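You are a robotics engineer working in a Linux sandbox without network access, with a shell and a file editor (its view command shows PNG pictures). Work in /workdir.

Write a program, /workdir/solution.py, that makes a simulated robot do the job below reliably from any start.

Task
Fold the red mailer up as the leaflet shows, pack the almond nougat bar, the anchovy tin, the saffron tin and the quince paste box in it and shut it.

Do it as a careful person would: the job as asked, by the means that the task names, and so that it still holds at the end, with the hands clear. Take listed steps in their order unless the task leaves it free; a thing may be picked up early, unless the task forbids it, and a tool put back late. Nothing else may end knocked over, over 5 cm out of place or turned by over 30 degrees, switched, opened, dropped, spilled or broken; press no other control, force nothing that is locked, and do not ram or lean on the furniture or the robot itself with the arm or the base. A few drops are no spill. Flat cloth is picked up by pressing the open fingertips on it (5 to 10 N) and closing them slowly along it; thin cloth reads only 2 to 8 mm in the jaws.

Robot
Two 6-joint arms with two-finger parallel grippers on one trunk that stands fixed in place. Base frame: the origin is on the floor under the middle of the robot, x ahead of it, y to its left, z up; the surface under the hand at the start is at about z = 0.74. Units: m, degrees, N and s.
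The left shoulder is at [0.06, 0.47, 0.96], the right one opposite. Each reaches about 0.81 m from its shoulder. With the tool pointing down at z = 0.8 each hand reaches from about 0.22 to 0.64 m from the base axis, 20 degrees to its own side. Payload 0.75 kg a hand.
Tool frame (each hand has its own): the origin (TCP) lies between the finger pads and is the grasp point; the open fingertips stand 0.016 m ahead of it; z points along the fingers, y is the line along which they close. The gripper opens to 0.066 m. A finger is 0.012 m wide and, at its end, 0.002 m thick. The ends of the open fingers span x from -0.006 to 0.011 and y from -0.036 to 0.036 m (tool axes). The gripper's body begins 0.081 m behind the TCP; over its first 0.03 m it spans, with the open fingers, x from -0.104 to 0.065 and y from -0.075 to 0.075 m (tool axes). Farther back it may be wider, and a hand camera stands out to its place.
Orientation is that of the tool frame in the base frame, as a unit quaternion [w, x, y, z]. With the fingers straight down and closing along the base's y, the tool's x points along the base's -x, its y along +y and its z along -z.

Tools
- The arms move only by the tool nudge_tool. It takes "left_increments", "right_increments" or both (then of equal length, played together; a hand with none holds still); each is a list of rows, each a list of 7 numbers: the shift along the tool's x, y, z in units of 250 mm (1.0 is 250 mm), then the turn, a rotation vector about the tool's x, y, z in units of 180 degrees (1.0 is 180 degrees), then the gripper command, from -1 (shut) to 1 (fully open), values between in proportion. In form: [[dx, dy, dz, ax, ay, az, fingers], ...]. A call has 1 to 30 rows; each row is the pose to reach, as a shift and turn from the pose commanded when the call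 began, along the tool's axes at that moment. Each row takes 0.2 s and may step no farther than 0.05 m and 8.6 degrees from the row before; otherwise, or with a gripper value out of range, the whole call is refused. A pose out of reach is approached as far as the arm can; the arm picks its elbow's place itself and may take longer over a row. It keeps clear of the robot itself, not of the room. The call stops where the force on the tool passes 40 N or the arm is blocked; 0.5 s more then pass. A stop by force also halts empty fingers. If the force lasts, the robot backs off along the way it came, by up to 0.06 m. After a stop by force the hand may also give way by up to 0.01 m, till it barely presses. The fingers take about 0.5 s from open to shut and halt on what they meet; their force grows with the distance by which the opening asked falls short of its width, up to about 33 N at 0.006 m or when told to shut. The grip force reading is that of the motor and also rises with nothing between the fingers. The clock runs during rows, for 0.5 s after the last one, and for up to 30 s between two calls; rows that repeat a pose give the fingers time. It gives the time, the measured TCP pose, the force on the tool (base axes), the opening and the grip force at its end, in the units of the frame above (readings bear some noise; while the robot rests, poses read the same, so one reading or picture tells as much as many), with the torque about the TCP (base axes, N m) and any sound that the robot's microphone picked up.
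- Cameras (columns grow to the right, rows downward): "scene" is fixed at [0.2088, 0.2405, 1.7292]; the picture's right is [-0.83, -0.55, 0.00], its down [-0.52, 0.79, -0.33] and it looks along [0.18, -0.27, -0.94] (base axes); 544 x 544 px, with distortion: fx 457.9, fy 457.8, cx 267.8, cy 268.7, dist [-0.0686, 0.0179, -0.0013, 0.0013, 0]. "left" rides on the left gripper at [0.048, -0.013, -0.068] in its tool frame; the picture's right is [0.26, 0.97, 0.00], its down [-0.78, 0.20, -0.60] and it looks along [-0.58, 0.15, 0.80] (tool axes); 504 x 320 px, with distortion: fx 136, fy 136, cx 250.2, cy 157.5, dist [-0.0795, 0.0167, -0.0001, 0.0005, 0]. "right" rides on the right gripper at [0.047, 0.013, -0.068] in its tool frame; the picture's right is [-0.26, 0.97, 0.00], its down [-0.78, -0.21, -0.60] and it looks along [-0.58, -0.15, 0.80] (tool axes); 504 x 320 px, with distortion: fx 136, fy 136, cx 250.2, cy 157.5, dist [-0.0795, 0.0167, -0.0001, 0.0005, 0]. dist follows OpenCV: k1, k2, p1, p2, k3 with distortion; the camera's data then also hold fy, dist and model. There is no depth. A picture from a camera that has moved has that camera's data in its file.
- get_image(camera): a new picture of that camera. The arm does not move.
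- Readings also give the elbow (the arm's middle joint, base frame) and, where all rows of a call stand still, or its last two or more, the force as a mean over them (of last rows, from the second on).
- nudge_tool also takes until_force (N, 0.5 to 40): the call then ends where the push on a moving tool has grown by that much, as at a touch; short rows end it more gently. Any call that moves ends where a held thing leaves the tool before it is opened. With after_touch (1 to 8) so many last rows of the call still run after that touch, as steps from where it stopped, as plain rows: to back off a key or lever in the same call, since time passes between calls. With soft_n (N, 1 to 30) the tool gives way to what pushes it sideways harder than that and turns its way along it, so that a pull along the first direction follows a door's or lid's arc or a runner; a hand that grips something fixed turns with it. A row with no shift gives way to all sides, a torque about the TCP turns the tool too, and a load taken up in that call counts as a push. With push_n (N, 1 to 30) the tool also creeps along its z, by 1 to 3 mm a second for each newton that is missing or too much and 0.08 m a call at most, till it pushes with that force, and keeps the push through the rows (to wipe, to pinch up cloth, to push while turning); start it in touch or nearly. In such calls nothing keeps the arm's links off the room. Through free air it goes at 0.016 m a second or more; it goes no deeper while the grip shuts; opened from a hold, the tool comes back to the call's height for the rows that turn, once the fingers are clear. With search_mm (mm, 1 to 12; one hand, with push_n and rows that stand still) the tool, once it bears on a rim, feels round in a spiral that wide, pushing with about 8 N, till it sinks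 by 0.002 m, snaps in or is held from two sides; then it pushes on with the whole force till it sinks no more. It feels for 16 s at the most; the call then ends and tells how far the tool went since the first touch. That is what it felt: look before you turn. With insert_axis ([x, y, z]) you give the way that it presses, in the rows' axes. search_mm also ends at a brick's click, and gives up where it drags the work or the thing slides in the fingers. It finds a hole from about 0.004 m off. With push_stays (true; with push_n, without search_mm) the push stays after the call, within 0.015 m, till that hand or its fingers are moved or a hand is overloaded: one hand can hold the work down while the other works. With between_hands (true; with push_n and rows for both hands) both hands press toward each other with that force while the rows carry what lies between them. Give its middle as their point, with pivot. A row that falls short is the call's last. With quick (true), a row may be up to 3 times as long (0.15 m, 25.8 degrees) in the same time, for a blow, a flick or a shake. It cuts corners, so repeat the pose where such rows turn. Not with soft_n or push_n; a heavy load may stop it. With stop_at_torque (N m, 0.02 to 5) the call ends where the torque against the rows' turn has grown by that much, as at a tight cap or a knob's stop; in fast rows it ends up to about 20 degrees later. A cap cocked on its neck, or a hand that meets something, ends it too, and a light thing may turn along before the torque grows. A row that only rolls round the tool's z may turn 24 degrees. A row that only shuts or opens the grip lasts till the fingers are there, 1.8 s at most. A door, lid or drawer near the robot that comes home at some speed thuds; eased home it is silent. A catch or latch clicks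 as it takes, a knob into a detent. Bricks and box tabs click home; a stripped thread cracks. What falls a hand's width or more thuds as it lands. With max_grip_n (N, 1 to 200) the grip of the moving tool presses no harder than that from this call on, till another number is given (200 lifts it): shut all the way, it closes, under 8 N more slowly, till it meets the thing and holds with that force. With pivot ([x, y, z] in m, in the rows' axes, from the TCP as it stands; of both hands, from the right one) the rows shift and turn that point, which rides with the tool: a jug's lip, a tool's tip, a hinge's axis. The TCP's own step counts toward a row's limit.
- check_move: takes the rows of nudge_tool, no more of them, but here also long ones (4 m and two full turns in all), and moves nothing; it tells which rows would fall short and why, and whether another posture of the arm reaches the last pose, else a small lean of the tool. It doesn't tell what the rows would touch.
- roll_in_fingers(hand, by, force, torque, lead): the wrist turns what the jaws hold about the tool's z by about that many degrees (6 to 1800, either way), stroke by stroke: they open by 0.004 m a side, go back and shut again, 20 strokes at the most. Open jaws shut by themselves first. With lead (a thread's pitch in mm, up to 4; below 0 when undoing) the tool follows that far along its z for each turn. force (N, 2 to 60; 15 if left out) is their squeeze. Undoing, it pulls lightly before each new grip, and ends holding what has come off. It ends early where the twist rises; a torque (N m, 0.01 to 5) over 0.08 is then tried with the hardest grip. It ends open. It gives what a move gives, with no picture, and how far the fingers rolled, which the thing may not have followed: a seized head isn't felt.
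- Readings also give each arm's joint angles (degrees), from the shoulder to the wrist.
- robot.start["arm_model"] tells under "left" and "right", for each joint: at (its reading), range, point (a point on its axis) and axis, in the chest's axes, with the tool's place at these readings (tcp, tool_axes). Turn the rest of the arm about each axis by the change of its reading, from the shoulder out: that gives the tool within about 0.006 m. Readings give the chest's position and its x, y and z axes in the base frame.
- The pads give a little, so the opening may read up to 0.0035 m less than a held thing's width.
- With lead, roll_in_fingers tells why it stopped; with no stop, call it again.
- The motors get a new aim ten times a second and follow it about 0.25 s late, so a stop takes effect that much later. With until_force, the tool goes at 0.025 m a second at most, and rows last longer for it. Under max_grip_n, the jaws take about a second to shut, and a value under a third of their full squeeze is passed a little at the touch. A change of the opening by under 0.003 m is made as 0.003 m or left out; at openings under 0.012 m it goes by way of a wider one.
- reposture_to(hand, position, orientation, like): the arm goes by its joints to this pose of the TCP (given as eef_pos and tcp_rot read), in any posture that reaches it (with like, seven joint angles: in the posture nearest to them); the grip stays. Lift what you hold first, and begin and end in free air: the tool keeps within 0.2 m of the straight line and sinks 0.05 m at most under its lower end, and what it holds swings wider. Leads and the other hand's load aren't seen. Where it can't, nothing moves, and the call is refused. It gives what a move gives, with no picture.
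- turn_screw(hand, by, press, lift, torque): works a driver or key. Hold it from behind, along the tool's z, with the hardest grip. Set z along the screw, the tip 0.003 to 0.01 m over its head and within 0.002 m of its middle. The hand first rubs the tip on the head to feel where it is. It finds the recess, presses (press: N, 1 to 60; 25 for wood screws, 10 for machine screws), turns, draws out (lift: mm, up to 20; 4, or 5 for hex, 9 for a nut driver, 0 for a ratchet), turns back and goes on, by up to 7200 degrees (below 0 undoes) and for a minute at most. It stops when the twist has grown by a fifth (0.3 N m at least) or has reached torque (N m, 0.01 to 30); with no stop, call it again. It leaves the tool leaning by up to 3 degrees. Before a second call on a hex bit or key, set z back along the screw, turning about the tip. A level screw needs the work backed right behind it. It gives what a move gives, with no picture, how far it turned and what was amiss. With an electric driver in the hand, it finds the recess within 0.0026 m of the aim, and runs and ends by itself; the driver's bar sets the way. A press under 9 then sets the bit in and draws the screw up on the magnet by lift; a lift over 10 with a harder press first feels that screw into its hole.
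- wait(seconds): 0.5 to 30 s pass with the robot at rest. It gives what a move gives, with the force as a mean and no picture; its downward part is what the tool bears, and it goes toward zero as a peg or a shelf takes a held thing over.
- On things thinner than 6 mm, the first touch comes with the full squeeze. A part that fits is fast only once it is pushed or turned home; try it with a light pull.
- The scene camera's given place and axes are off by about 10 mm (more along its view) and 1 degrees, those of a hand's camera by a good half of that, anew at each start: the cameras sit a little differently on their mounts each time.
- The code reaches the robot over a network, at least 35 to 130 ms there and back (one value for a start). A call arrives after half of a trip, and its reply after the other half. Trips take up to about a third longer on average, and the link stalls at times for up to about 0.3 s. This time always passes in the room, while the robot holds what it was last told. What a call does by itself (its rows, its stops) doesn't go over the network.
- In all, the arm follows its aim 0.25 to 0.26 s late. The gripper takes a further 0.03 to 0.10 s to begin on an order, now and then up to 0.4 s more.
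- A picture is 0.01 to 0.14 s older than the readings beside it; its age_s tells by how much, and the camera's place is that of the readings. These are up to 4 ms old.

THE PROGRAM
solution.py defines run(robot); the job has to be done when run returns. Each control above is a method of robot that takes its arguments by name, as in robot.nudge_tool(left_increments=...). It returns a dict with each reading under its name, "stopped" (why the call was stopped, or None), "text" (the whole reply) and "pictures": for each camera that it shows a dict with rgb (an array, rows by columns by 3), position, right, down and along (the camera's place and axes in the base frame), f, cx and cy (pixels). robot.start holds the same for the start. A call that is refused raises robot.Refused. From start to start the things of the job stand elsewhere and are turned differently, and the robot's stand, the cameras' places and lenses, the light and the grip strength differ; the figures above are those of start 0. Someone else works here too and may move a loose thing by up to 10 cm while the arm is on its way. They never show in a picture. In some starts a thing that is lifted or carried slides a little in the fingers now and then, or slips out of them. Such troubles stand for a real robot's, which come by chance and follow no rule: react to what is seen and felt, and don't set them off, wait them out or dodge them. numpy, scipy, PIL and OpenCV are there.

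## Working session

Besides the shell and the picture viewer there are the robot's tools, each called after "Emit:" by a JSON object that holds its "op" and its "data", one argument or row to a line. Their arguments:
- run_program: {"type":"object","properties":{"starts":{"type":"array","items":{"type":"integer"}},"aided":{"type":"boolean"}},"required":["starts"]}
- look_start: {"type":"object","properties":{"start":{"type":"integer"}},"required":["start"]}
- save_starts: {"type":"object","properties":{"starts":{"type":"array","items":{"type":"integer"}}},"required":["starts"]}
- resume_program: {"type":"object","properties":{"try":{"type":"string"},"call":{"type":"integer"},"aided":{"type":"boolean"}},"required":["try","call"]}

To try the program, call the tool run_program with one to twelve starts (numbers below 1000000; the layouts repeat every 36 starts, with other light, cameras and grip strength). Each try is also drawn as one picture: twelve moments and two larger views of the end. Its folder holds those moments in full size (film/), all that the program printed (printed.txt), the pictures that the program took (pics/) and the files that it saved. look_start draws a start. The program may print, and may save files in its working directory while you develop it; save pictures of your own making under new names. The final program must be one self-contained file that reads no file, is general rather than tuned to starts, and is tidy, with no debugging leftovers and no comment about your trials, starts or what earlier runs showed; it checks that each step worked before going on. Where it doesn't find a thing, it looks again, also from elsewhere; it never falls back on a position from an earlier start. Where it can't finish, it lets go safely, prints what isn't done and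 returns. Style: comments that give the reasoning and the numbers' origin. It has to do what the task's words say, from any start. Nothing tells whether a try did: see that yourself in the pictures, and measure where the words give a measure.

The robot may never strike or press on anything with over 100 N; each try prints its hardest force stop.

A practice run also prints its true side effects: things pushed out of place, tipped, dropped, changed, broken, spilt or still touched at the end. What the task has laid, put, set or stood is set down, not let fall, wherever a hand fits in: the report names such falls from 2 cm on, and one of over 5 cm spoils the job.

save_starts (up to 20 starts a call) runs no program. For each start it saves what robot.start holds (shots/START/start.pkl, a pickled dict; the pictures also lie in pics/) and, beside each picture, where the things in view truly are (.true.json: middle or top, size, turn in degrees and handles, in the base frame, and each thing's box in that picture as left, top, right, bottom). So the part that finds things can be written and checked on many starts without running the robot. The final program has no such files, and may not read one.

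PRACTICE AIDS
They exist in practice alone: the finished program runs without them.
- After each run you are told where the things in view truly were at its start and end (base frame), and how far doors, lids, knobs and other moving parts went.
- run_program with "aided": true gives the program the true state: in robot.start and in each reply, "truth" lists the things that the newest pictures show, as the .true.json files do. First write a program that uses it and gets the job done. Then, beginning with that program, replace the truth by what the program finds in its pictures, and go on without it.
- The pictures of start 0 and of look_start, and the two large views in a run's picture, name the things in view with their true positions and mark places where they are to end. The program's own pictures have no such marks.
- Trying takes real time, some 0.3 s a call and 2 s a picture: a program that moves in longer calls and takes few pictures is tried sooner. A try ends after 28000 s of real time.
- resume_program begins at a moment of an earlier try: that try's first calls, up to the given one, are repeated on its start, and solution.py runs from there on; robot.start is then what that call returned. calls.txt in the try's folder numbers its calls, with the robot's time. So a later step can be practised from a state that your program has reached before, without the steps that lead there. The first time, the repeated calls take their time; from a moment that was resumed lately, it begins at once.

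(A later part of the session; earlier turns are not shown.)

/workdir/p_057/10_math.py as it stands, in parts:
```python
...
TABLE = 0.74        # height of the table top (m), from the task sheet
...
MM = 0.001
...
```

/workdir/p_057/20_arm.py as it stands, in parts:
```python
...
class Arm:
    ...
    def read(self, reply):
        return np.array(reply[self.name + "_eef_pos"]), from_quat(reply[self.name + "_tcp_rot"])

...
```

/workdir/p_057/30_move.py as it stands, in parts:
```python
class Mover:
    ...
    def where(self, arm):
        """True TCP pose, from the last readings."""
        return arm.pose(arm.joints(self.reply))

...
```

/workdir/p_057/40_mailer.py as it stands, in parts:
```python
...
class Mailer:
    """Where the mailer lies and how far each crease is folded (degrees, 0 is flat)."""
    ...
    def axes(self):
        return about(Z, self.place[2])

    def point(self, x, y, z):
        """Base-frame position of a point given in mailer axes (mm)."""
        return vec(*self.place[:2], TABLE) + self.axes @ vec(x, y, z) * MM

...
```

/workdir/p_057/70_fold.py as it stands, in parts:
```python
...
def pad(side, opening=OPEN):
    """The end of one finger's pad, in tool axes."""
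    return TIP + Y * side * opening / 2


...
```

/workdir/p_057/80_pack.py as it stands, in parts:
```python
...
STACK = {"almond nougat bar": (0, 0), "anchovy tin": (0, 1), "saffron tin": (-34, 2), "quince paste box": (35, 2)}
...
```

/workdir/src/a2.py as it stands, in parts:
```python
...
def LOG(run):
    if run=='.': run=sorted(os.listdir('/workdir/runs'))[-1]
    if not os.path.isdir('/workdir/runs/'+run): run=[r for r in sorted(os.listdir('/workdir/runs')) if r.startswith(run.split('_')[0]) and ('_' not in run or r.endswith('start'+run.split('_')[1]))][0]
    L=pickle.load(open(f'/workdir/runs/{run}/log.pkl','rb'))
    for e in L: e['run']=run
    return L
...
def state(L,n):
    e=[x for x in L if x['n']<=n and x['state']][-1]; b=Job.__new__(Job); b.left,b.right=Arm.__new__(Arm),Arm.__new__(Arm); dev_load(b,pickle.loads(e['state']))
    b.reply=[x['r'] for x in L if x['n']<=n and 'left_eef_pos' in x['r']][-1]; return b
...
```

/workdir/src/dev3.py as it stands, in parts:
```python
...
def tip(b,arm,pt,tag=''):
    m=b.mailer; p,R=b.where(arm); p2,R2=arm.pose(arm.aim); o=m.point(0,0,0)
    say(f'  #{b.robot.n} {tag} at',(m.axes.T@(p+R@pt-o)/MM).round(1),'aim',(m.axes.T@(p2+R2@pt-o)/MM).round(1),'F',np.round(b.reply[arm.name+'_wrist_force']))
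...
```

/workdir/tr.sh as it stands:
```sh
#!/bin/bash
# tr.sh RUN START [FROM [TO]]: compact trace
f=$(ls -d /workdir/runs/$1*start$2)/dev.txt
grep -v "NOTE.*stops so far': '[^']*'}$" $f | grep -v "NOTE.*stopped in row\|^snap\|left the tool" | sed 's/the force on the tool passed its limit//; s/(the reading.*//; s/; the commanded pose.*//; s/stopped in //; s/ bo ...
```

```bash
cd /workdir && ./tr.sh 059 1002 400 | grep -v "hold_down\|peel" | cut -c1-260 | tail -30; echo; ./tr.sh 059 1003 350 | grep -v "hold_down\|peel" | cut -c1-220 | head -40
```

```text
  #405 carry 0.356 0.051 0 err 5 1 0 ag 0.66 back 89/90, lid -53/-54, tuck 64/83
  #412 almond 0.70 at 0.358 0.048 88 err 2 5 -2 z [0.776, 0.795] tilt 1
  #412 almond 0.70 at 0.358 0.048 88 err 2 5 -2 z [0.776, 0.795] tilt 1
#412 close_up t=958
  #433 survey 0.345 0.055 2 err 3 1 -0 ag 0.90 back 91/90, lid 86/89, tuck 93/88
#433 finish t=1006
RESULT [] t 1025.3
real 4575 cpu 127

  #353 survey 0.364 0.288 -5 err 0 0 0 ag 0.78 tuck 81/81
  #357 almond 0.72 at 0.570 -0.156 64 err 7 12 0 
  #359 almond 0.67 at 0.569 -0.157 64 err 6 11 0 
  FAILED 359 Failed('the almond nougat bar has moved') ['pack_in:1938', 'pack:1777', 'approach:1664']
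#359 recover t=916
  #366 survey 0.364 0.288 -5 err 1 0 0 ag 0.76 
#366 pack_in almond nougat bar t=929
  #370 almond 0.72 at 0.571 -0.151 64 err 8 17 0 
  #372 almond 0.67 at 0.571 -0.156 64 err 8 12 0 
  FAILED 372 Failed('the almond nougat bar has moved') ['pack_in:1938', 'pack:1777', 'approach:1664']
#372 recover t=942
  #379 survey 0.364 0.288 -5 err 0 1 -0 ag 0.79 
#379 pack_in almond nougat bar t=955
  #383 almond 0.69 at 0.573 -0.148 64 err 10 20 0 
  #385 almond 0.67 at 0.571 -0.157 64 err 8 11 0 
  FAILED 385 Failed('the almond nougat bar has moved') ['pack_in:1938', 'pack:1777', 'approach:1664']
#385 recover t=968
  #392 survey 0.364 0.288 -5 err 0 1 -0 ag 0.76 
#392 pack_in almond nougat bar t=982
  #396 almond 0.70 at 0.572 -0.151 64 err 9 17 0 
  #398 almond 0.67 at 0.571 -0.157 64 err 8 11 0 
  FAILED 398 Failed('the almond nougat bar has moved') ['pack_in:1938', 'pack:1777', 'approach:1664']
#398 recover t=995
  #405 survey 0.364 0.288 -5 err 0 1 -0 ag 0.78 
#405 pack_in almond nougat bar t=1008
  #409 almond 0.70 at 0.573 -0.149 64 err 10 19 0 
  #411 almond 0.67 at 0.571 -0.157 64 err 8 11 0 
  FAILED 411 Failed('the almond nougat bar has moved') ['pack_in:1938', 'pack:1777', 'approach:1664']
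#411 recover t=1022
  #418 survey 0.364 0.288 -5 err 1 0 -0 ag 0.76 
#418 pack_in almond nougat bar t=1035
  #422 almond 0.72 at 0.572 -0.151 64 err 9 17 0 
  #424 almond 0.67 at 0.570 -0.159 64 err 7 9 0 
  FAILED 424 Failed('the almond nougat bar has moved') ['pack_in:1938', 'pack:1777', 'approach:1664']
#424 recover t=1048
  #431 survey 0.364 0.288 -5 err 0 1 -0 ag 0.79 
#431 pack_in almond nougat bar t=1061
  #435 almond 0.70 at 0.572 -0.151 64 err 9 17 0 
  #437 almond 0.67 at 0.571 -0.157 64 err 8 11 0 
  FAILED 437 Failed('the almond nougat bar has moved') ['pack_in:1938', 'pack:1777', 'approach:1664']
```

```bash
cd /workdir && ./tr.sh 059 1002 330 | grep -v "hold_down\|peel" | cut -c1-200 | head -50; echo; ./tr.sh 059 1029 330 400 | cut -c1-200 | head -50; cat tr.sh; cat pv.py | head -40
```

```text
#332 pack_in anchovy tin t=828
  #336 anchovy 0.92 at 0.527 -0.180 144 err 4 0 1 
  #338 anchovy 0.92 at 0.527 -0.179 144 err 4 1 1 
  #345 carry 0.345 0.054 -6 err 4 0 -0 ag 0.85 lid -50/-50, tuck 80/82
  #352 anchovy 0.96 at 0.348 0.054 84 err 4 3 0 z [0.743, 0.76] tilt 0
  #352 anchovy 0.96 at 0.348 0.054 84 err 4 3 0 z [0.743, 0.76] tilt 0
#352 pack_in saffron tin t=863
  #356 saffron 0.93 at 0.433 -0.234 52 err 4 1 -1 
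  #358 saffron 0.90 at 0.431 -0.236 52 err 2 -1 -1 
  #365 carry 0.345 0.054 -6 err 4 -0 -0 ag 0.85 
  #372 saffron 0.75 at 0.344 0.022 88 err 3 0 5 z [0.76, 0.776] tilt 0
  #372 saffron 0.75 at 0.344 0.022 88 err 3 0 5 z [0.76, 0.776] tilt 0
#372 pack_in quince paste t=892
  #376 quince 0.97 at 0.500 -0.284 52 err 3 1 -1 
  #378 quince 0.96 at 0.500 -0.286 52 err 3 -1 -1 
  #385 carry 0.345 0.054 -6 err 4 -0 -0 ag 0.81 
  #392 quince 0.96 at 0.352 0.089 84 err 4 1 0 z [0.76, 0.777] tilt 0
  #392 quince 0.96 at 0.352 0.089 84 err 4 1 0 z [0.76, 0.777] tilt 0
#392 pack_in almond nougat bar t=924
  #396 almond 0.82 at 0.576 -0.120 144 err 6 -2 1 
  #398 almond 0.77 at 0.575 -0.116 144 err 5 2 1 
  #405 carry 0.356 0.051 0 err 5 1 0 ag 0.66 back 89/90, lid -53/-54, tuck 64/83
  #412 almond 0.70 at 0.358 0.048 88 err 2 5 -2 z [0.776, 0.795] tilt 1
  #412 almond 0.70 at 0.358 0.048 88 err 2 5 -2 z [0.776, 0.795] tilt 1
#412 close_up t=958
  #433 survey 0.345 0.055 2 err 3 1 -0 ag 0.90 back 91/90, lid 86/89, tuck 93/88
#433 finish t=1006
RESULT [] t 1025.3
real 4575 cpu 127

  #332 survey 0.352 0.059 -5 err 0 3 0 ag 0.80 
  #336 hold_down 0.352 0.059 -5 err -1 3 -0 ag 0.74 
  #352 survey 0.351 0.060 -5 err -1 1 1 ag 0.83 LW 94/95
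#352 fold_tuck_flap t=850
  #356 open_lid 0.351 0.060 -5 err -2 0 0 ag 0.81 
  #363 survey 0.351 0.060 -5 err 1 1 1 ag 0.87 back 90/90
#363 pack_in almond nougat bar t=883
  #371 almond 0.96 at 0.302 -0.138 20 err 4 5 2 
  #373 almond 0.96 at 0.297 -0.139 20 err -1 4 2 
  #380 carry 0.351 0.060 -5 err -0 3 0 ag 0.73 lid -45/-45, tuck 69/75
  #387 almond 0.96 at 0.349 0.061 84 err -1 3 -1 z [0.743, 0.76] tilt 0
  #387 almond 0.96 at 0.349 0.061 84 err -1 3 -1 z [0.743, 0.76] tilt 0
#387 pack_in anchovy tin t=931
  #391 anchovy 0.92 at 0.323 -0.214 20 err 0 3 2 
  #393 anchovy 0.93 at 0.322 -0.214 20 err -1 3 2 
  #400 carry 0.351 0.060 -5 err -0 3 0 ag 0.71 tuck 69/76
#!/bin/bash
# tr.sh RUN START [FROM [TO]]: compact trace
f=$(ls -d /workdir/runs/$1*start$2)/dev.txt
grep -v "NOTE.*stops so far': '[^']*'}$" $f | grep -v "NOTE.*stopped in row\|^snap\|left the tool" | sed 's/the force on the tool passed its limit//; s/(the reading.*//; s/; the commanded pose.*//; s/stopped in //; s/ box / /; s/z \[0.744, 0.76[01]*\] tilt 0//' | awk -v a=${3:-0} -v b=${4:-99999} '{ if (match($0,/[#>][0-9]+/)) n=substr($0,RSTART+1,RLENGTH-1)+0; if (n>=a && n<=b) print }' | cut -c1-170
#!/usr/bin/env python3
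"""pv.py RUN[_START] [-o] calls... [RUN2_START calls...] -> v/a.png; -o overlays the model of the next state"""
exec(open('/workdir/src/a2.py').read())
ims=[]; ov='-o' in sys.argv; L=None
for i,a in enumerate(x for x in sys.argv[1:] if x!='-o'):
    if i==0 or '_' in a: L=LOG(a); tag=a; continue
    e=[x for x in L if x['n']==int(a)][0]
    for c,p in PICS(e).items():
        im=p['rgb'].copy(); v=View(p)
        if ov:
            v=views(L,e['n'])[0]; nxt=[x['n'] for x in L if x['n']>=e['n'] and x['state']]; k=e['n']
            while k+1<=L[-1]['n'] and [x for x in L if x['n']==k+1][0]['kind']=='get_image': k+=1
            im=overlay(v,state(L,k).mailer,1)
        if c=='scene':
            m=e['T'].get('red mailer'); u=v.project(np.array(m['centre'])+vec(0.03,0,.03)) if m else vec(272,272)
            x=int(np.clip(u[0]-126,0,544-252)); y=int(np.clip(u[1]-80,0,544-160)); im=cv2.resize(im[y:y+160,x:x+252],None,fx=2,fy=2,interpolation=cv2.INTER_CUBIC)
        cv2.putText(im,f"{tag} {e['n']} {c}",(4,16),0,0.55,(255,255,0),2); ims.append(im)
sv('a',grid(ims,3 if len(ims) not in(2,4) else 2) if len(ims)>1 else ims[0])
```

View /workdir/runs/059_start1002/film.png

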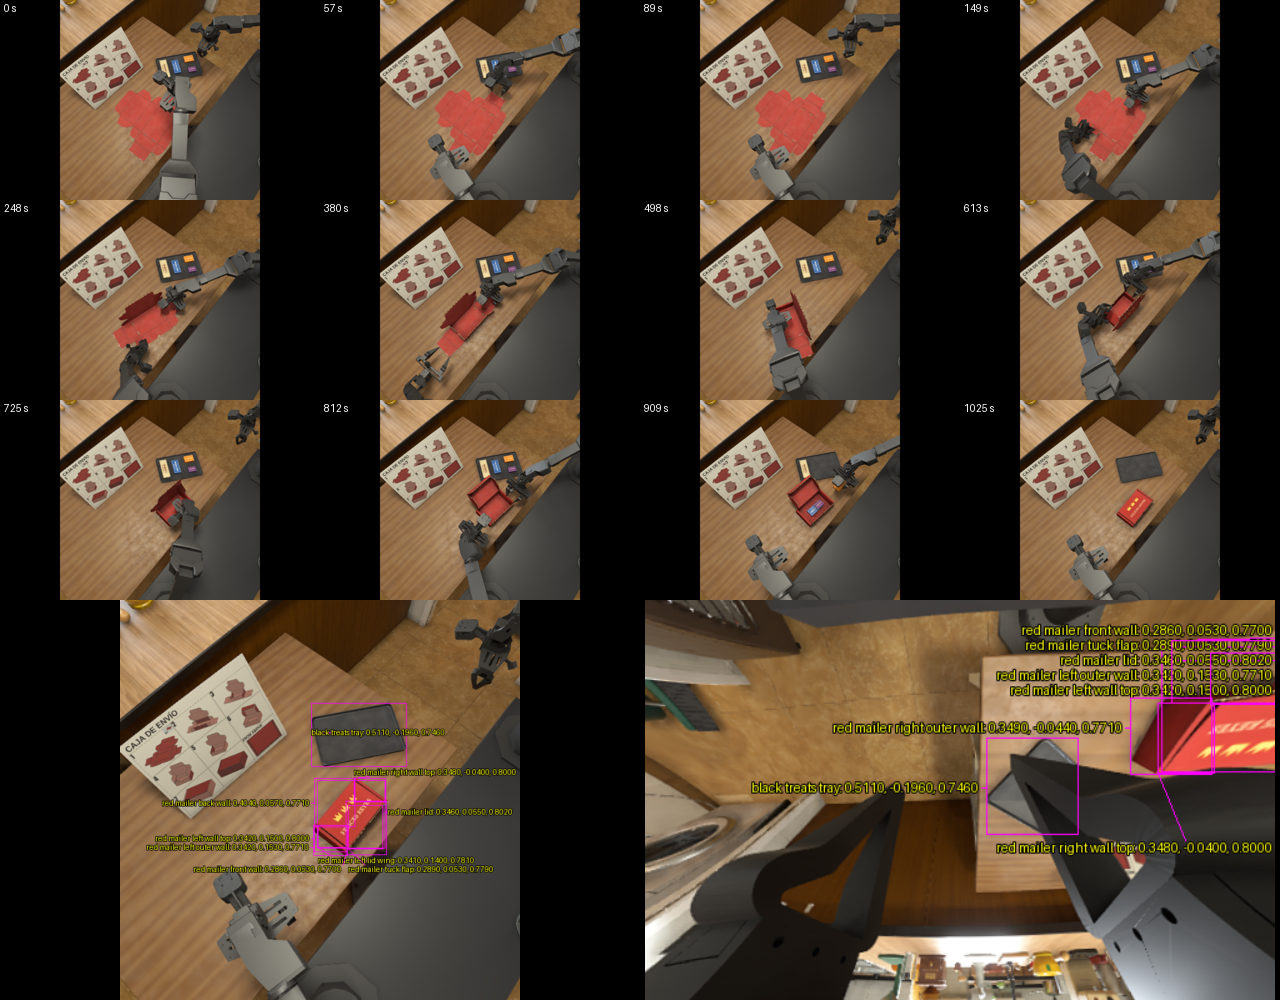

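```bash
cd /workdir && export OMP_NUM_THREADS=1 && cat src/a2.py | head -60; cat src/dev3.py | head -80
```

```text
import glob,pickle,os,sys,time,json
exec(''.join(open(f).read() for f in sorted(glob.glob('/workdir/p/*.py'))))
np.set_printoptions(precision=2, suppress=True, linewidth=170)
def LOG(run):
    if run=='.': run=sorted(os.listdir('/workdir/runs'))[-1]
    if not os.path.isdir('/workdir/runs/'+run): run=[r for r in sorted(os.listdir('/workdir/runs')) if r.startswith(run.split('_')[0]) and ('_' not in run or r.endswith('start'+run.split('_')[1]))][0]
    L=pickle.load(open(f'/workdir/runs/{run}/log.pkl','rb'))
    for e in L: e['run']=run
    return L
def PICS(e):
    if 'pics' in e: return e['pics']
    if e['at'] is None: return {}
    f=open(f"/workdir/runs/{e['run']}/pics.bin",'rb'); f.seek(e['at'])
    return {c:{**p,'rgb':cv2.imdecode(p['rgb'],1)} for c,p in pickle.load(f).items()}
def sv(n,im): cv2.imwrite(f'/workdir/v/{n}.png',np.ascontiguousarray(im[:,:,::-1]))
def grid(ims,n):
    h=max(i.shape[0] for i in ims); w=max(i.shape[1] for i in ims)
    ims=[np.pad(i,((0,h-i.shape[0]),(0,w-i.shape[1]),(0,0))) for i in ims]
    while len(ims)%n: ims.append(ims[0]*0)
    return np.vstack([np.hstack(ims[i:i+n]) for i in range(0,len(ims),n)])
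def overlay(v,m,k=1.5,txt=''):
    im=cv2.resize(v.rgb,None,fx=k,fy=k,interpolation=cv2.INTER_CUBIC)
    o,f,off,P,g=v.match(m,2)
    for u,ok in zip(v.project(P),f&(abs(off)<1.5)): cv2.circle(im,tuple(((u+.5)*k-.5).round().astype(int)),1,(0,255,0) if ok else (0,0,255),-1)
    cv2.putText(im,txt,(4,16),0,.55,(255,255,0),2); return im
exec(open('/workdir/src/dev3.py').read().split('def _snapping')[0])
def state(L,n):
    e=[x for x in L if x['n']<=n and x['state']][-1]; b=Job.__new__(Job); b.left,b.right=Arm.__new__(Arm),Arm.__new__(Arm); dev_load(b,pickle.loads(e['state']))
    b.reply=[x['r'] for x in L if x['n']<=n and 'left_eef_pos' in x['r']][-1]; return b
def views(L,*ns):
    out=[]
    for n in ns:
        e=[x for x in L if x['n']==n][0]; b=state(L,n); pics=PICS(e); c=list(pics)[0]
        class Rb:
            def get_image(s,camera): return dict(pictures=pics)
        b.robot=Rb(); out.append(b.view(getattr(b,c,None) if c!='scene' else None))
    return out
def tfolds(L,n):
    T=[x for x in L if x['n']==n][0]['T']; m=T['red mailer']
    return Mailer(*m['centre'][:2],m['yaw']+90).copy(**{k:T['red mailer '+v]['now'] for k,v in TN.items() if 'red mailer '+v in T})
def fs(m): return f'{m.place.round(3).tolist()} '+', '.join(f'{short(k)} {v:.0f}' for k,v in m.folds.items() if abs(v)>1.5)
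exec(open('/workdir/src/col.py').read())
def TT(n):
    T={}
    for c in('scene','left','right'):
        for t in json.load(open(f'/workdir/shots/{n}/pics/000_{c}.true.json'))['things']: T[t['name']]=t
    return T
INAMES=['almond nougat bar','anchovy tin','quince paste box','saffron tin']
def rect(c,yaw,a,b): 
    R=about(Z,yaw)[:2,:2]; return np.array([vec(*c[:2])+R@(vec(i*a,j*b)/2) for i,j in((1,1),(-1,1),(-1,-1),(1,-1))])
def draw(v,things,txt):
    im=(v.rgb*(0.6+0.4*v.free[...,None])).astype(np.uint8)
    for t in things:
        for s in t.outline()[0]: cv2.polylines(im,[(v.project(s+Z*t.size[2])*16).round().astype(np.int32)],False,(0,255,0),1,shift=4)
    cv2.putText(im,txt,(4,16),0,.55,(255,255,0),2); return im
def DS(path='/tmp/D.pkl'):
    D=pickle.load(open(path,'rb'))
    def mk(c,d): o=c.__new__(c); o.__dict__.update(d); return o
    for d in D: d['views']=[mk(View,v) for v in d['views']]; d['truth']=mk(Mailer,d['truth']); d['nominal']=mk(Mailer,d['nominal'])
    return D
def dev_state(b):
    st={k:v for k,v in b.__dict__.items() if k not in('robot','reply','left','right','mailer','views','things')}
    st['dev_reply']={k:v for k,v in b.reply.items() if k not in('pictures','truth')}
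    return dict(st=st,left=b.left.__dict__,right=b.right.__dict__,mailer=b.mailer.__dict__ if b.mailer else None,things={k:v.__dict__ for k,v in b.things.items()})
def dev_load(b,d):
    b.__dict__.update(d['st']); b.left.__dict__.update(d['left']); b.right.__dict__.update(d['right']); b.things={}
    if d['mailer']: b.mailer=Mailer(0,0,0); b.mailer.__dict__.update(d['mailer'])
    for k,v in d.get('things',{}).items(): b.things[k]=Thing.__new__(Thing); b.things[k].__dict__.update(v)
TN={'front':'front wall','back':'back wall','lid':'lid','tuck':'tuck flap'}
for sd in('left','right'):
    for k,v in(('front ear','front ear'),('back ear','back ear'),('wing','lid wing'),('outer','outer wall'),('rim','wall top'),('inner','inner wall')): TN[f'{sd} {k}']=f'{sd} {v}'
short=lambda n:''.join(w[0] for w in n.split()).upper() if ' ' in n else n
def truth(b,tag='',since=None):
    spy=b.robot; m=spy.T.get('red mailer'); since=spy.n-3 if since is None else since; out=[]; last=spy.__dict__.setdefault('last',{})
    for k,n in TN.items():
        t=spy.T.get('red mailer '+n); e=b.mailer.folds[k]
        if t and spy.seen['red mailer '+n]>=since and (abs(t['now']-last.get(k,0))>1.5 or abs(e-t['now'])>6):
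            out.append(f"{short(k)} {t['now']:.0f}/{e:.0f}"); last[k]=t['now']
    if m:
        d=b.mailer.place-vec(*m['centre'][:2],m['yaw']+90)
        say(f"  #{spy.n} {tag} box {m['centre'][0]:.3f} {m['centre'][1]:.3f} {(m['yaw']+90+270)%360-270:.0f}{' TILT %d'%m['tilt'] if m['tilt'] else ''} err {d[0]*1e3:.0f} {d[1]*1e3:.0f} {(d[2]+90)%180-90:.0f} ag {b.agreement:.2f}",', '.join(out))
def tip(b,arm,pt,tag=''):
    m=b.mailer; p,R=b.where(arm); p2,R2=arm.pose(arm.aim); o=m.point(0,0,0)
    say(f'  #{b.robot.n} {tag} at',(m.axes.T@(p+R@pt-o)/MM).round(1),'aim',(m.axes.T@(p2+R2@pt-o)/MM).round(1),'F',np.round(b.reply[arm.name+'_wrist_force']))
def peek(b,*cams):
    n=b.robot.n
    for c in cams: b.robot.get_image(camera=c)
    truth(b,'peek',n+1)
def ang(b,n): return b.robot.T['red mailer '+TN[n]]['now']
def _snapping(f):
    def g(b,*a,**k):
        b.robot.snap(); return f(b,*a,**k)
    return g
Mover.go=_snapping(Mover.go); Mover.travel=_snapping(Mover.travel)
SPY=[None]; DEPTH=[0]
def _traced(cls,name,top):
    f=getattr(cls,name)
    def g(b,*a,**k):
        top_=top and DEPTH[0]==0
        if top_: b.robot.snap('step')
        say(f"{'#' if top_ else ' >'}{b.robot.n} {name}",*[x.__name__ if callable(x) else x.round(3).tolist() if isinstance(x,np.ndarray) else x for x in a if isinstance(x,(str,np.ndarray)) or callable(x)],f't={b.robot.t:.0f}' if top_ else '')
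        DEPTH[0]+=1
        try: return f(b,*a,**k)
        except Exception as e:
            if DEPTH[0]==1: say('  FAILED',b.robot.n,repr(e)[:150],[f'{x.name}:{x.lineno}' for x in traceback.extract_tb(sys.exc_info()[2]) if x.name!='g'])
            raise
        finally: DEPTH[0]-=1
    g.__name__=name; setattr(cls,name,g)
for _n in('raise_wall','fold_in','lock_side','fold_tuck_flap','pack_in','close_up','recover','settle_in','look_over_table','finish'): _traced(Job,_n,True)
for _n in('drag','lift_ear','fold_wall','lift_flap','raise_flap','roll_flap','slide','put_back'): _traced(Job,_n,False)
def _look(f):
    def g(b,*a,**k):
        n=b.robot.n
        try: return f(b,*a,**k)
        finally: truth(b,sys._getframe(1).f_code.co_name,n+1)
    return g
Job.look=_look(Job.look)
def _search(f):
    def g(name,*a,**k):
        r=f(name,*a,**k); t=SPY[0].T.get('black treats tray' if name=='tray' else name)
        say(f"  #{SPY[0].n} {name.split()[0]} {r.score:.2f} at {r.foot[0]:.3f} {r.foot[1]:.3f} {r.yaw:.0f}",'err',*((r.foot[:2]-t['centre'][:2])*1e3).round().astype(int) if t else '',f"{(r.yaw-t['yaw']-90*(name=='tray')+90)%180-90:.0f} z {t['foot_top_z']} tilt {t['tilt']}" if t else '')
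        return r
    return g
search_plane=_search(search_plane)
def _errs(f):
    def g(b,seen):
        r=f(b,seen); b.dev_misfit=(len(seen),round(float(r.mean()),2),round(float(r.max()),2)); return r
    return g
Job.fit_errors=_errs(Job.fit_errors)
def whole(b):
    try:
        if not RESUME:
            b.settle_in(); say('  calibrated',getattr(b,'dev_misfit',None)); truth(b)
        undone=b.work()
    except (Failed,b.robot.Refused) as why: undone=[f'everything, because {why}']
    b.finish(); print('Not done:',undone[:1]) if undone else print('done'); say('RESULT',undone[:1],'t',b.robot.t)
def run(robot):
    global RESUME
    RESUME=min(RESUME,key=lambda r:sum(np.abs(np.subtract(r[2].get(t['name'],0),t['centre'])).sum() for t in robot.start.get('truth',[]) if 'centre' in t)) if RESUME and robot.start.get('time',9)>1 else []
    spy=SPY[0]=Spy(robot); t0=time.time(); b=Job.__new__(Job) if RESUME else Job(spy); spy.owner=b; Job.dev_state=dev_state
```

```bash
cd /workdir && ls runs/059_start1002 runs/059_start1002/film | head -40; tail -30 runs/059_start1002/calls.txt | cut -c1-200; tail -12 runs/059_start1002/dev.txt | cut -c1-250; cat runs/059_start1002/printed.txt | tail
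```

```text
runs/059_start1002:
calls.txt
dev.txt
film
film.png
log.pkl
pics
pics.bin
printed.txt
solution.py

runs/059_start1002/film:
00_0s.png
01_57s.png
02_89s.png
03_149s.png
04_248s.png
05_380s.png
06_498s.png
07_613s.png
08_725s.png
09_812s.png
10_909s.png
11_1025s.png
409 953.7 s nudge_tool
410 955.7 s nudge_tool
411 956.0 s get_image
412 958.1 s nudge_tool
413 963.4 s nudge_tool
414 964.8 s nudge_tool
415 965.8 s nudge_tool
416 965.9 s get_image
417 966.0 s get_image
418 968.1 s nudge_tool
419 971.9 s nudge_tool
420 975.1 s nudge_tool
421 977.5 s nudge_tool
422 982.5 s nudge_tool
423 984.9 s nudge_tool
424 986.1 s nudge_tool
425 990.3 s nudge_tool
426 994.8 s nudge_tool
427 997.6 s nudge_tool
428 999.4 s nudge_tool
429 1001.8 s nudge_tool
430 1003.4 s nudge_tool
431 1006.2 s nudge_tool
432 1006.3 s get_image
433 1006.4 s get_image
434 1017.7 s nudge_tool
435 1020.3 s nudge_tool
436 1021.3 s nudge_tool
437 1022.3 s nudge_tool
438 1025.3 s nudge_tool
  #405 carry box 0.356 0.051 0 err 5 1 0 ag 0.66 back 89/90, lid -53/-54, tuck 64/83
snap Can't pickle <class '<run_path>.Arm'>: import of module '<run_path>' failed
snap Can't pickle <class '<run_path>.Arm'>: import of module '<run_path>' failed
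snap Can't pickle <class '<run_path>.Arm'>: import of module '<run_path>' failed
  #412 almond 0.70 at 0.358 0.048 88 err 2 5 -2 z [0.776, 0.795] tilt 1
  #412 almond 0.70 at 0.358 0.048 88 err 2 5 -2 z [0.776, 0.795] tilt 1
#412 close_up t=958
  #417 hold_down box 0.356 0.051 0 err 4 1 0 ag 0.78 tuck 64/83
  #433 survey box 0.345 0.055 2 err 3 1 -0 ag 0.90 back 91/90, lid 86/89, tuck 93/88
#433 finish t=1006
RESULT [] t 1025.3
real 4575 cpu 127
done
```

```bash
cd /workdir && export OMP_NUM_THREADS=1 && cat > /tmp/b.py <<'EOF'
exec(open('/workdir/src/a2.py').read())
for run,a,z in(('059_1029',352,364),('059_1029',447,480),('059_1002',412,434),('059_1011',412,434)):
    L=LOG(run); print(run)
    for e in L:
        if a<=e['n']<=z and 'left_eef_pos' in e['r'] and e['kind']!='get_image':
            b=state(L,e['n']); T=e['T']; m=T['red mailer']; M=Mailer(*m['centre'][:2],m['yaw']+90)
            p,R=b.where(b.left); w=e['r']['left_grip_width']
            f=lambda s:(M.axes.T@(p+R@pad(s,w)-M.point(0,0,0))/MM).round(1)
            print(e['n'],f(-1),f(1),round(w*1e3,1),np.round(e['r']['left_wrist_force']),e['r'].get('heard',''),(e['r'].get('stopped') or '')[:40],[T.get('red mailer '+k,{}).get('now') for k in('back wall','lid','tuck flap')])
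EOF
python3 /tmp/b.py
```

```text
059_1029
353 [ 19.7 225.2 215.2] [ 85.6 226.2 215.7] 65.9 [-9.  5. -2.]   [89.9, -0.7, 0.0]
354 [ 31.1 224.4 215.8] [ 74.1 225.1 216. ] 43.0 [-9.  5. -3.]   [89.9, -0.7, 0.0]
355 [ 33.6 130.1 213.5] [ 76.6 130.7 213.6] 43.0 [-9.  8. -2.]   [89.9, -0.7, 0.0]
357 [ 59.1  20.3 193.5] [ 61.   20.3 193.6] 1.9 [-7.  9. -0.]   [89.9, -1.3, 1.2]
358 [163.6  21.2  91.3] [168.2  21.3  96.8] 7.1 [ 2. -1. 17.]   [85.7, -76.7, 116.5]
359 [162.9  21.2  90.4] [167.6  21.3  95.9] 7.3 [ 1.  1. 16.]   [86.7, -78.2, 116.5]
360 [ 84.3 152.4 196.3] [106.5 152.5 211.6] 26.9 [ 6. -8. -2.]   [89.5, -45.2, 68.7]
361 [-72.8 167.3 141.6] [ -7.7 175.8 146.8] 65.9 [ 7. -6. -2.]   [89.5, -45.2, 68.7]
364 [-73.1 168.2 141.3] [ -8.  176.6 146.5] 65.9 [ 5. -5. -2.]   [89.5, -45.2, 68.7]
059_1029
447 [-84.9 322.7 247.7] [-77.8 388.2 247.7] 65.9 [-0.  0. -0.]   [89.5, -45.2, 68.6]
448 [-84.9 322.7 247.7] [-77.8 388.2 247.7] 65.9 [ 0. -0.  0.]   [89.5, -45.2, 68.6]
449 [-84.9 322.7 247.7] [-77.8 388.2 247.7] 65.9 [-1.  0.  1.]   [89.5, -45.2, 68.6]
450 [-84.9 322.7 247.7] [-77.8 388.2 247.7] 65.9 [ 0. -0.  0.]   [89.5, -45.2, 68.6]
453 [-84.9 322.7 247.7] [-77.8 388.2 247.7] 65.9 [0. 0. 0.]   [89.5, -45.2, 68.6]
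454 [-84.9 322.7 247.7] [-77.8 388.2 247.7] 65.9 [-0. -0. -0.]   [89.5, -45.2, 68.6]
455 [125.4 169.5 192.2] [169.3 169.8 192.3] 43.9 [-3.  1.  1.]   [89.5, -45.2, 68.6]
456 [136.4  12.4 172.1] [180.3  12.5 172. ] 43.9 [-17.  12.  -2.]   [89.5, -45.2, 68.6]
457 [  6.1  12.5 161. ] [ 50.2  12.5 160.8] 44.1 [ 8. -8.  3.]   [91.1, 14.7, 104.6]
458 [  5.5  12.4 161.1] [ 49.6  12.3 160.7] 44.1 [ 7. -8.  4.]   [91.0, 15.0, 104.2]
459 [  5.3  12.4 161.2] [ 49.4  12.4 160.9] 44.1 [ 7. -7.  3.]   [91.0, 15.0, 103.9]
460 [  4.6  12.6 161.6] [ 48.7  12.5 161.3] 44.1 [ 4. -6.  3.]   [91.0, 15.3, 102.9]
461 [-54.8  11.5  75.9] [-13.   12.5  94.7] 45.8 [-3.  1. 23.]   [90.8, 63.1, 104.7]
462 [-80.4  11.6  67.7] [-15.   13.1  64.4] 65.5 [-7. 10. 15.]   [90.8, 86.2, 52.2]
463 [-80.8  11.6  67.3] [-15.   13.1  64. ] 65.9 [ 0. -0. 21.]   [90.8, 86.5, 47.5]
464 [-79.8  11.2  89.9] [-14.   12.8  86.7] 65.9 [ 1. -0. -6.]   [90.8, 69.0, 55.3]
465 [-81.   11.6 184.7] [-15.2  13.3 181.3] 65.9 [-0. -1. -5.]   [90.8, 50.8, 55.4]
466 [-83.9 167.7 144.2] [-18.9 177.2 149.4] 65.9 [ 8. -4. -0.]   [91.3, 50.8, 55.4]
469 [-82.1 171.5 149.2] [-38.  172.2 150.8] 44.1 [-5.  6. -2.]   [91.3, 50.8, 55.4]
470 [-65.3  12.5 127.1] [-21.2  13.  128.5] 44.1 [-6. 11. -0.]   [91.3, 50.8, 55.4]
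471 [-64.9  12.7  84.6] [-21.8  15.2  93.5] 44.1 [ 3. -6.  0.]   [91.3, 67.7, 76.7]
472 [-69.7  15.6  59.6] [-29.   17.9  76.6] 44.1 [ 3. -4.  1.]   [91.3, 78.9, 73.9]
473 [-97.6  12.1  68.1] [-32.5  15.6  64.8] 65.3 [-7. 10. 16.]   [91.3, 86.5, 47.9]
474 [-98.   12.1  67.7] [-32.5  15.6  64.2] 65.7 [-1.  3. 23.]   [91.3, 86.8, 41.9]
475 [-97.   10.   91.9] [-31.3  13.4  88.7] 65.9 [ 2. -4. -4.]   [91.3, 71.6, 55.3]
476 [-96.8   9.4 184.4] [-31.1  13.2 180.9] 65.9 [ 0. -1. -6.]   [91.3, 53.2, 55.4]
477 [-78.2 171.8 140.8] [-13.5 183.3 145.9] 65.9 [ 8. -6. -2.]   [91.3, 53.2, 55.4]
480 [-90.2 170.8 142. ] [-46.3 170.8 146.1] 44.1 [-6.  7. -1.]   [91.3, 53.2, 55.4]
059_1002
412 [-62.7 338.1 247.3] [-49.8 402.8 247.3] 66.0 [ 0. -2. -0.]   [89.3, -52.7, 64.4]
413 [-62.8 338.1 247.3] [-49.9 402.8 247.3] 66.0 [ 0. -0.  0.]   [89.3, -52.7, 64.4]
414 [-62.8 338.1 247.3] [-49.9 402.8 247.3] 66.0 [1. 0. 1.]   [89.3, -52.7, 64.4]
415 [-62.8 338.1 247.3] [-49.9 402.8 247.3] 66.0 [ 0. -1.  0.]   [89.3, -52.7, 64.4]
418 [-62.8 338.1 247.3] [-49.9 402.8 247.3] 66.0 [-1.  0. -0.]   [89.3, -52.7, 64.4]
419 [-62.8 338.1 247.3] [-49.9 402.8 247.3] 66.0 [-0. -1.  1.]   [89.3, -52.7, 64.4]
420 [152.6 172.2 178.5] [196.4 172.5 178.5] 43.8 [-15.   4.  -1.]   [89.3, -52.7, 64.4]
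421 [152.3  11.8 157.9] [196.1  12.1 157.9] 43.8 [-19.  13.  -2.]   [89.6, -50.8, 71.0]
422 [  7.4  10.5 157.7] [ 51.4  10.6 157.1] 44.1 [ 3. -2.  7.]   [90.8, 20.5, 112.3]
423 [  6.3  10.4 157. ] [ 50.4  10.3 156.3] 44.1 [-3. -0.  6.]   [90.5, 21.3, 112.4]
424 [  6.1  10.4 156.8] [ 50.2  10.3 156.1] 44.1 [-2.  2.  6.]   [90.5, 21.5, 112.4]
425 [  5.7  10.5 156.4] [ 49.8  10.4 155.7] 44.1 [-2.  2.  5.]   [90.4, 22.1, 112.4]
426 [-47.9  12.3  62. ] [-7.  13.  79.2] 44.4 [-1. -3.  7.]   [90.4, 75.3, 109.9]
427 [-55.6  12.4  63.1] [10.3 10.7 60. ] 66.0 [-7.  9. 10.]   [90.9, 91.4, 88.1]
428 [-55.5  12.3  63.1] [10.4 10.8 59.9] 66.0 [ 5. -5. 20.]   [90.9, 91.4, 88.1]
429 [-56.5  11.7  88.5] [ 9.3 10.1 85. ] 66.0 [ 0.  0. -5.]   [91.1, 86.4, 93.0]
430 [-56.5  10.7 182.9] [  9.4   9.4 179.4] 66.0 [ 0.  1. -6.]   [91.1, 86.4, 93.0]
431 [-45.  172.3 142.3] [ 20.8 172.4 147.6] 66.0 [ 7. -6. -1.]   [91.1, 86.4, 93.0]
434 [-45.4 173.6 143.3] [ 20.4 173.6 148.3] 66.0 [-0.  1. -6.]   [91.1, 86.4, 93.0]
059_1011
412 [-77.5 332.5 247.8] [-69.3 397.7 247.9] 65.7 [ 1.  0. -0.]   [89.4, -49.2, 80.6]
413 [-77.5 332.5 247.8] [-69.3 397.7 247.9] 65.7 [1. 0. 1.]   [89.4, -49.2, 80.6]
414 [-77.5 332.5 247.8] [-69.3 397.7 247.9] 65.7 [0. 0. 1.]   [89.4, -49.2, 80.6]
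415 [-77.5 332.5 247.8] [-69.3 397.7 247.9] 65.7 [ 0. -0. -0.]   [89.4, -49.2, 80.6]
418 [-77.5 332.5 247.8] [-69.3 397.7 247.9] 65.7 [-1.  0.  0.]   [89.4, -49.2, 80.6]
419 [-77.5 332.5 247.8] [-69.3 397.7 247.9] 65.7 [ 0. -0.  0.]   [89.4, -49.2, 80.6]
420 [139.7 174.1 180.2] [183.5 174.4 180.2] 43.8 [-11.   4.  -1.]   [89.4, -49.2, 80.6]
421 [148.5  12.6 158.9] [192.3  12.7 159. ] 43.8 [-16.  11.  -2.]   [89.4, -49.2, 80.6]
422 [  3.4  12.9 159. ] [ 47.2  12.9 158.5] 43.8 [ 3. -3.  3.]   [91.3, 14.6, 104.3]
423 [  2.6  13.4 158.5] [ 46.4  13.6 158. ] 43.8 [ 1. -1.  3.]   [91.3, 14.8, 104.3]
424 [  2.3  13.4 158.5] [ 46.1  13.6 157.9] 43.8 [0. 0. 4.]   [91.3, 14.9, 104.3]
425 [  2.1  13.3 158.1] [ 45.9  13.4 157.5] 43.8 [ 0. -1.  3.]   [91.3, 15.3, 104.3]
426 [-52.8  14.5  60.2] [-11.9  15.6  77.5] 44.4 [-0. -2.  6.]   [91.2, 74.9, 112.7]
427 [-63.5  15.3  62.1] [ 2.4 14.8 58.7] 66.0 [-5.  7.  8.]   [91.3, 91.0, 88.6]
428 [-63.6  15.2  61.9] [ 2.3 14.8 58.5] 66.0 [ 2. -1. 16.]   [91.3, 91.0, 88.6]
429 [-63.   14.1  89.5] [ 3.  13.7 86.4] 66.0 [-0. -0. -6.]   [91.3, 90.9, 88.6]
430 [-63.5  13.7 182.8] [  2.4  13.6 179.5] 66.0 [ 0. -1. -4.]   [91.3, 90.9, 88.6]
431 [-53.9 171.8 141.5] [ 11.5 178.1 146.9] 66.0 [ 7. -5. -1.]   [91.3, 90.9, 88.6]
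434 [-53.9 172.2 144. ] [ 11.5 178.6 149.5] 66.0 [ 2. -0. -3.]   [91.3, 90.9, 88.6]
```

```bash
cd /workdir && export OMP_NUM_THREADS=1 && python3 pv.py 059_1029 356 362 467 059_1002 411 432 059_1003 357
```

```text
(no output)
```

View /workdir/v/a.png

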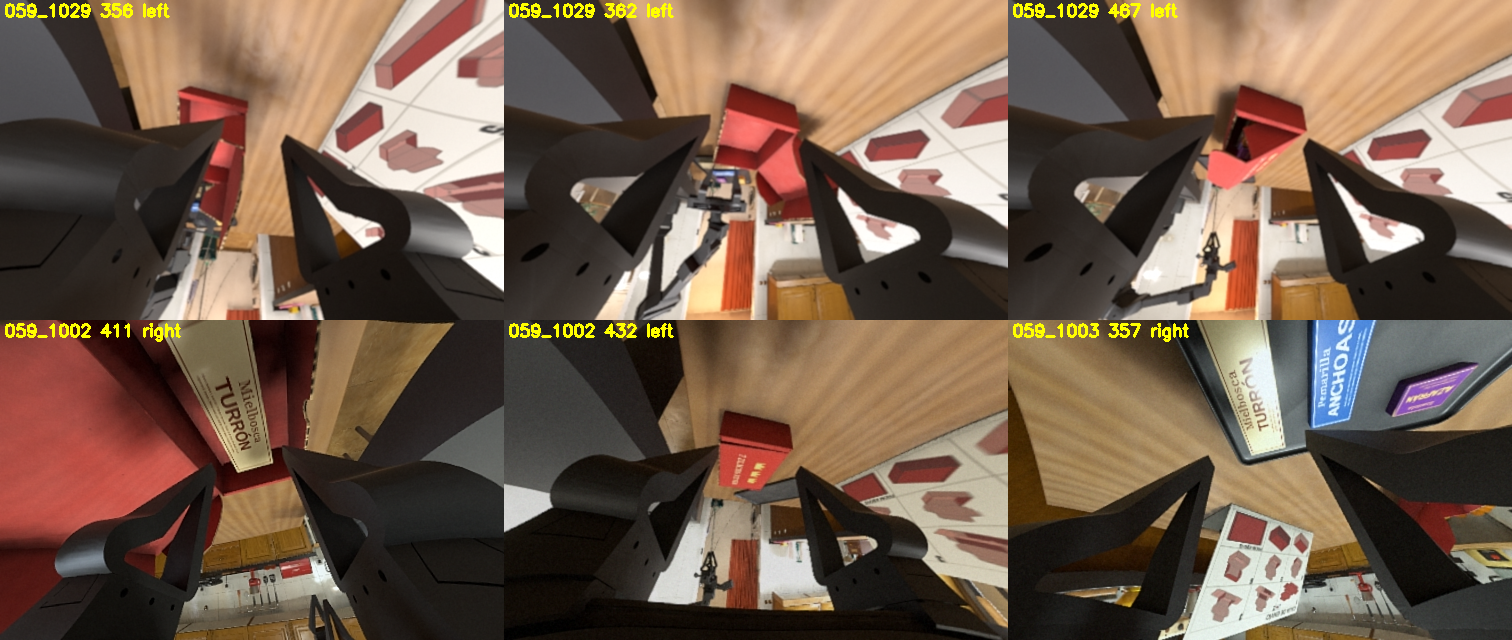

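```bash
cd /workdir && export OMP_NUM_THREADS=1 && cat > /tmp/c.py <<'EOF'
exec(open('/workdir/src/a2.py').read())
import re
for run in sorted(os.listdir('runs')):
    if run[:3] not in('053','054','055','056','059') or not os.path.exists(f'runs/{run}/log.pkl'): continue
    txt=open(f'runs/{run}/dev.txt').read()
    L=LOG(run); E={e['n']:e for e in L}
    A=lambda n,k:E[n]['T'].get('red mailer '+k,{}).get('now',np.nan)
    t=[int(x) for x in re.findall(r'#(\d+) fold_tuck_flap',txt)]; c=[int(x) for x in re.findall(r'#(\d+) close_up',txt)]
    s=run[:3]+'_'+run.split('start')[1].ljust(5)
    if t:
        w=[n for n in range(t[-1],min(t[-1]+25,L[-1]['n'])) if E[n]['kind']=='wait']
        if w: n=w[0]; s+=f"w {A(n-2,'left lid wing'):.0f} {A(n-2,'right lid wing'):.0f} max {A(n,'lid'):.0f} {A(n,'tuck flap'):.0f} j{E[n]['r']['left_grip_width']*1e3:.1f} set {A(n+2,'lid'):.0f} {A(n+2,'tuck flap'):.0f}"
    if c:
        sv_=[int(x) for x in re.findall(r'#(\d+) survey',txt) if int(x)>c[0]+12]
        ns=[n for n in range(c[0],sv_[0] if sv_ else c[0]) if E[n]['kind']=='nudge_tool' and 0.042<E[n]['r']['left_grip_width']<0.05]
        if ns:
            n=ns[-1]; b=state(L,n); p,R=b.where(b.left); tip=p+R@pad(-1,E[n]['r']['left_grip_width'])
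            s+=f" | pre {A(c[0],'lid'):.0f} {A(c[0],'tuck flap'):.0f} in {A(n,'lid'):.0f} {A(n,'tuck flap'):.0f} z{(tip[2]-TABLE)*1e3:.0f} | "+' / '.join(f"{A(k,'front wall'):.1f} {A(k,'back wall')+A(k,'lid')-90:.1f} {A(k,'tuck flap'):.1f}" for k in(n+2,n+4))+(' BARLAST' if b.stack!=STACK else '')
    print(s)
EOF
python3 /tmp/c.py
```

```text
053_108  w 92 88 max -87 137 j2.0 set -50 81Traceback (most recent call last):
  File "/tmp/c.py", line 18, in <module>
    s+=f" | pre {A(c[0],'lid'):.0f} {A(c[0],'tuck flap'):.0f} in {A(n,'lid'):.0f} {A(n,'tuck flap'):.0f} z{(tip[2]-TABLE)*1e3:.0f} | "+' / '.join(f"{A(k,'front wall'):.1f} {A(k,'back wall')+A(k,'lid')-90:.1f} {A(k,'tuck flap'):.1f}" for k in(n+2,n+4))+(' BARLAST' if b.stack!=STACK else '')
                                                                                                                                                                                                                                                                           ^^^^^^^
AttributeError: 'Job' object has no attribute 'stack'. Did you mean: 'pack'?
```

```bash
cd /workdir && export OMP_NUM_THREADS=1 && sed -i "s/b.stack!=STACK/getattr(b,'stack',STACK)!=STACK/" /tmp/c.py && python3 /tmp/c.py
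```

```text
053_108  w 92 88 max -87 137 j2.0 set -50 81
053_110  w 94 85 max -86 136 j1.8 set -52 80 | pre -52 80 in 72 118 z64 | 89.1 92.3 88.5 / 89.1 92.3 88.6
053_114  w 91 91 max -87 136 j1.9 set -47 81 | pre -48 81 in 73 126 z63 | 89.2 92.4 88.5 / 89.2 92.3 88.5
053_115  w 89 91 max -88 137 j1.8 set -51 81
053_118  
053_120  
053_121  w 83 91 max -87 137 j1.9 set -51 81 | pre -51 81 in 33 129 z77 | 89.9 13.8 91.3 / 89.9 7.7 82.2
053_123  
053_126  
053_133  w 90 87 max -87 137 j1.9 set -52 81
053_135  w 90 91 max -87 136 j2.0 set -50 81 | pre -50 81 in 74 118 z62 | 89.2 92.3 88.5 / 89.2 92.3 88.5
053_139  
054_144  w 95 100 max -79 116 j7.4 set -45 69 | pre -45 69 in 76 103 z61 | 89.1 92.3 88.6 / 89.1 92.3 88.6
054_146  w 93 97 max -88 138 j1.8 set -51 82 | pre -51 82 in 73 114 z64 | 89.1 92.3 88.6 / 89.1 92.3 88.6
054_151  w 94 93 max -86 136 j2.1 set -51 80 | pre -51 80 in 74 113 z61 | 89.2 92.3 88.5 / 89.2 92.3 88.5 BARLAST
054_154  w 94 98 max -88 137 j1.8 set -50 81 | pre -50 81 in 75 116 z61 | 89.3 92.4 88.4 / 89.3 92.3 88.4 BARLAST
054_156  w 95 98 max -78 117 j6.8 set -44 69 | pre -44 69 in 75 105 z62 | 89.1 92.3 88.5 / 89.1 92.3 88.6
054_157  w 99 99 max -79 116 j7.4 set -45 69 | pre -45 69 in 77 101 z62 | 89.2 92.3 88.4 / 89.2 92.3 88.4
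054_159  w 90 95 max -88 137 j1.8 set -52 81 | pre -52 81 in 73 114 z64 | 89.2 92.4 88.5 / 89.2 92.3 88.5 BARLAST
054_162   | pre -46 55 in 76 101 z62 | 89.1 92.3 88.6 / 89.1 92.3 88.6 BARLAST
054_169  w 89 98 max -87 136 j1.8 set -49 80 | pre -49 80 in 73 115 z62 | 89.1 92.3 88.6 / 89.1 92.3 88.6
054_171  w 92 98 max -87 136 j1.9 set -51 81 | pre -51 81 in 74 120 z62 | 89.2 92.3 88.5 / 89.2 92.3 88.5
054_173  w 90 88 max -87 136 j1.8 set -50 80 | pre -50 80 in 73 117 z63 | 89.1 92.3 88.6 / 89.1 92.3 88.6
054_175  w 91 93 max -88 137 j1.9 set -51 81 | pre -51 81 in 74 113 z62 | 89.2 92.3 88.5 / 89.2 92.3 88.5
055_183  w 92 94 max -86 136 j1.9 set -52 80 | pre -52 80 in 74 113 z62 | 89.1 92.3 88.6 / 89.1 92.3 88.6 BARLAST
055_184  w 96 100 max -79 116 j7.3 set -44 69 | pre -44 69 in 75 112 z63 | 89.3 92.3 88.2 / 89.3 92.3 88.3
055_185  w 89 96 max -86 135 j2.0 set -50 80 | pre -50 80 in 72 119 z62 | 89.1 92.4 88.5 / 89.1 92.3 88.5
055_186  w 94 93 max -88 136 j1.7 set -53 81 | pre -52 81 in 76 113 z61 | 89.2 92.3 88.5 / 89.2 92.3 88.5
055_188  w 96 95 max -87 135 j1.8 set -50 80 | pre -50 80 in 72 124 z64 | 89.2 92.4 88.5 / 89.2 92.3 88.5 BARLAST
055_194  w 95 100 max -82 116 j7.8 set -45 69 | pre -45 69 in 75 102 z63 | 89.1 92.3 88.6 / 89.1 92.3 88.6
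055_196  w 90 98 max -87 136 j2.0 set -52 80 | pre -52 80 in 73 120 z62 | 89.1 92.3 88.5 / 89.1 92.3 88.6
055_201  w 94 98 max -87 136 j1.8 set -51 81 | pre -51 81 in 73 122 z61 | 89.2 92.3 88.5 / 89.2 92.3 88.5
055_204  w 93 97 max -87 136 j1.9 set -50 81 | pre -50 81 in 74 118 z62 | 89.2 92.4 88.5 / 89.1 92.3 88.5
055_210  w 92 96 max -87 136 j2.0 set -49 81 | pre -53 67 in 74 115 z65 | 89.0 76.0 100.5 / 89.3 40.6 81.1 BARLAST
055_212  w 92 94 max -88 137 j1.9 set -51 81 | pre -51 81 in 76 115 z62 | 89.3 92.3 88.4 / 89.3 92.3 88.4 BARLAST
055_215  w 92 94 max -88 136 j1.9 set -52 81 | pre -52 81 in 65 123 z70 | 88.8 70.5 101.8 / 89.3 32.6 81.2
056_217  w 92 100 max -82 116 j8.3 set -46 69
056_225  w 99 97 max -79 116 j7.3 set -45 69
056_227  w 94 92 max -87 136 j1.9 set -51 80 | pre -51 80 in 75 112 z61 | 89.2 92.3 88.4 / 89.2 92.3 88.5
056_233  w 91 97 max -87 136 j1.9 set -50 80 | pre -49 80 in 53 130 z79 | 89.4 27.3 84.4 / 89.4 14.3 80.6
056_235  w 95 95 max -87 136 j1.8 set -51 81 | pre -51 81 in 66 120 z69 | 89.2 81.2 97.9 / 89.2 67.2 102.6
056_236  
056_238  w 93 94 max -88 136 j2.2 set -52 81
056_239  w 92 95 max -87 136 j2.0 set -52 80 | pre -52 80 in 72 116 z64 | 89.2 92.3 88.5 / 89.2 92.3 88.5
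056_242  w 93 95 max -87 136 j2.0 set -51 81 | pre -51 80 in 73 115 z63 | 88.9 80.3 98.3 / 88.9 80.1 98.4
056_244  w 93 98 max -87 136 j1.8 set -50 81 | pre -50 81 in 73 118 z63 | 89.2 81.6 97.7 / 89.2 66.9 102.6
056_247  w 87 96 max -87 136 j1.9 set -51 81 | pre -52 80 in 33 128 z81 | 89.5 21.0 117.0 / 89.5 7.8 81.2
056_249  w 92 97 max -87 136 j2.1 set -52 80
059_1002 w 94 97 max -86 136 j1.8 set -50 80 | pre -53 64 in 75 110 z62 | 89.3 92.3 88.1 / 89.3 87.5 93.0 BARLAST
059_1003 w 93 96 max -87 136 j1.9 set -52 81
059_1011 w 92 96 max -86 136 j1.8 set -49 81 | pre -49 81 in 75 113 z60 | 89.1 92.3 88.6 / 89.1 92.2 88.6
059_1017 w 92 93 max -87 136 j1.9 set -49 81 | pre -49 81 in 74 118 z61 | 89.1 92.4 88.5 / 89.1 92.3 88.5
059_1021 w 89 93 max -88 137 j1.9 set -51 81 | pre -51 81 in 74 112 z62 | 89.3 92.4 88.4 / 89.3 92.3 88.4
059_1023 w 90 96 max -86 135 j2.0 set -51 80 | pre -51 80 in 74 117 z61 | 89.1 92.3 88.6 / 89.1 92.3 88.6 BARLAST
059_1026 w 90 93 max -86 136 j1.8 set -50 80 | pre -49 80 in 76 112 z61 | 89.1 92.3 88.6 / 89.1 92.3 88.6 BARLAST
059_1028 w 93 97 max -87 136 j1.9 set -50 81 | pre -50 81 in 73 118 z62 | 89.1 92.4 88.5 / 89.1 92.3 88.5
059_1029 w 94 99 max -78 116 j7.3 set -45 69 | pre -45 69 in 63 105 z76 | 91.3 87.3 47.5 / 90.8 51.6 55.4
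059_235  w 91 98 max -86 136 j1.8 set -49 81 | pre -49 81 in 70 127 z65 | 89.2 92.4 88.5 / 89.2 92.3 88.5
059_236  w 89 96 max -87 136 j1.8 set -50 80 | pre -50 80 in 74 124 z63 | 89.2 92.4 88.5 / 89.1 92.3 88.5
059_249  w 89 95 max -87 136 j2.1 set -51 81 | pre -51 81 in 73 123 z63 | 89.2 92.3 88.4 / 89.2 92.3 88.5
```

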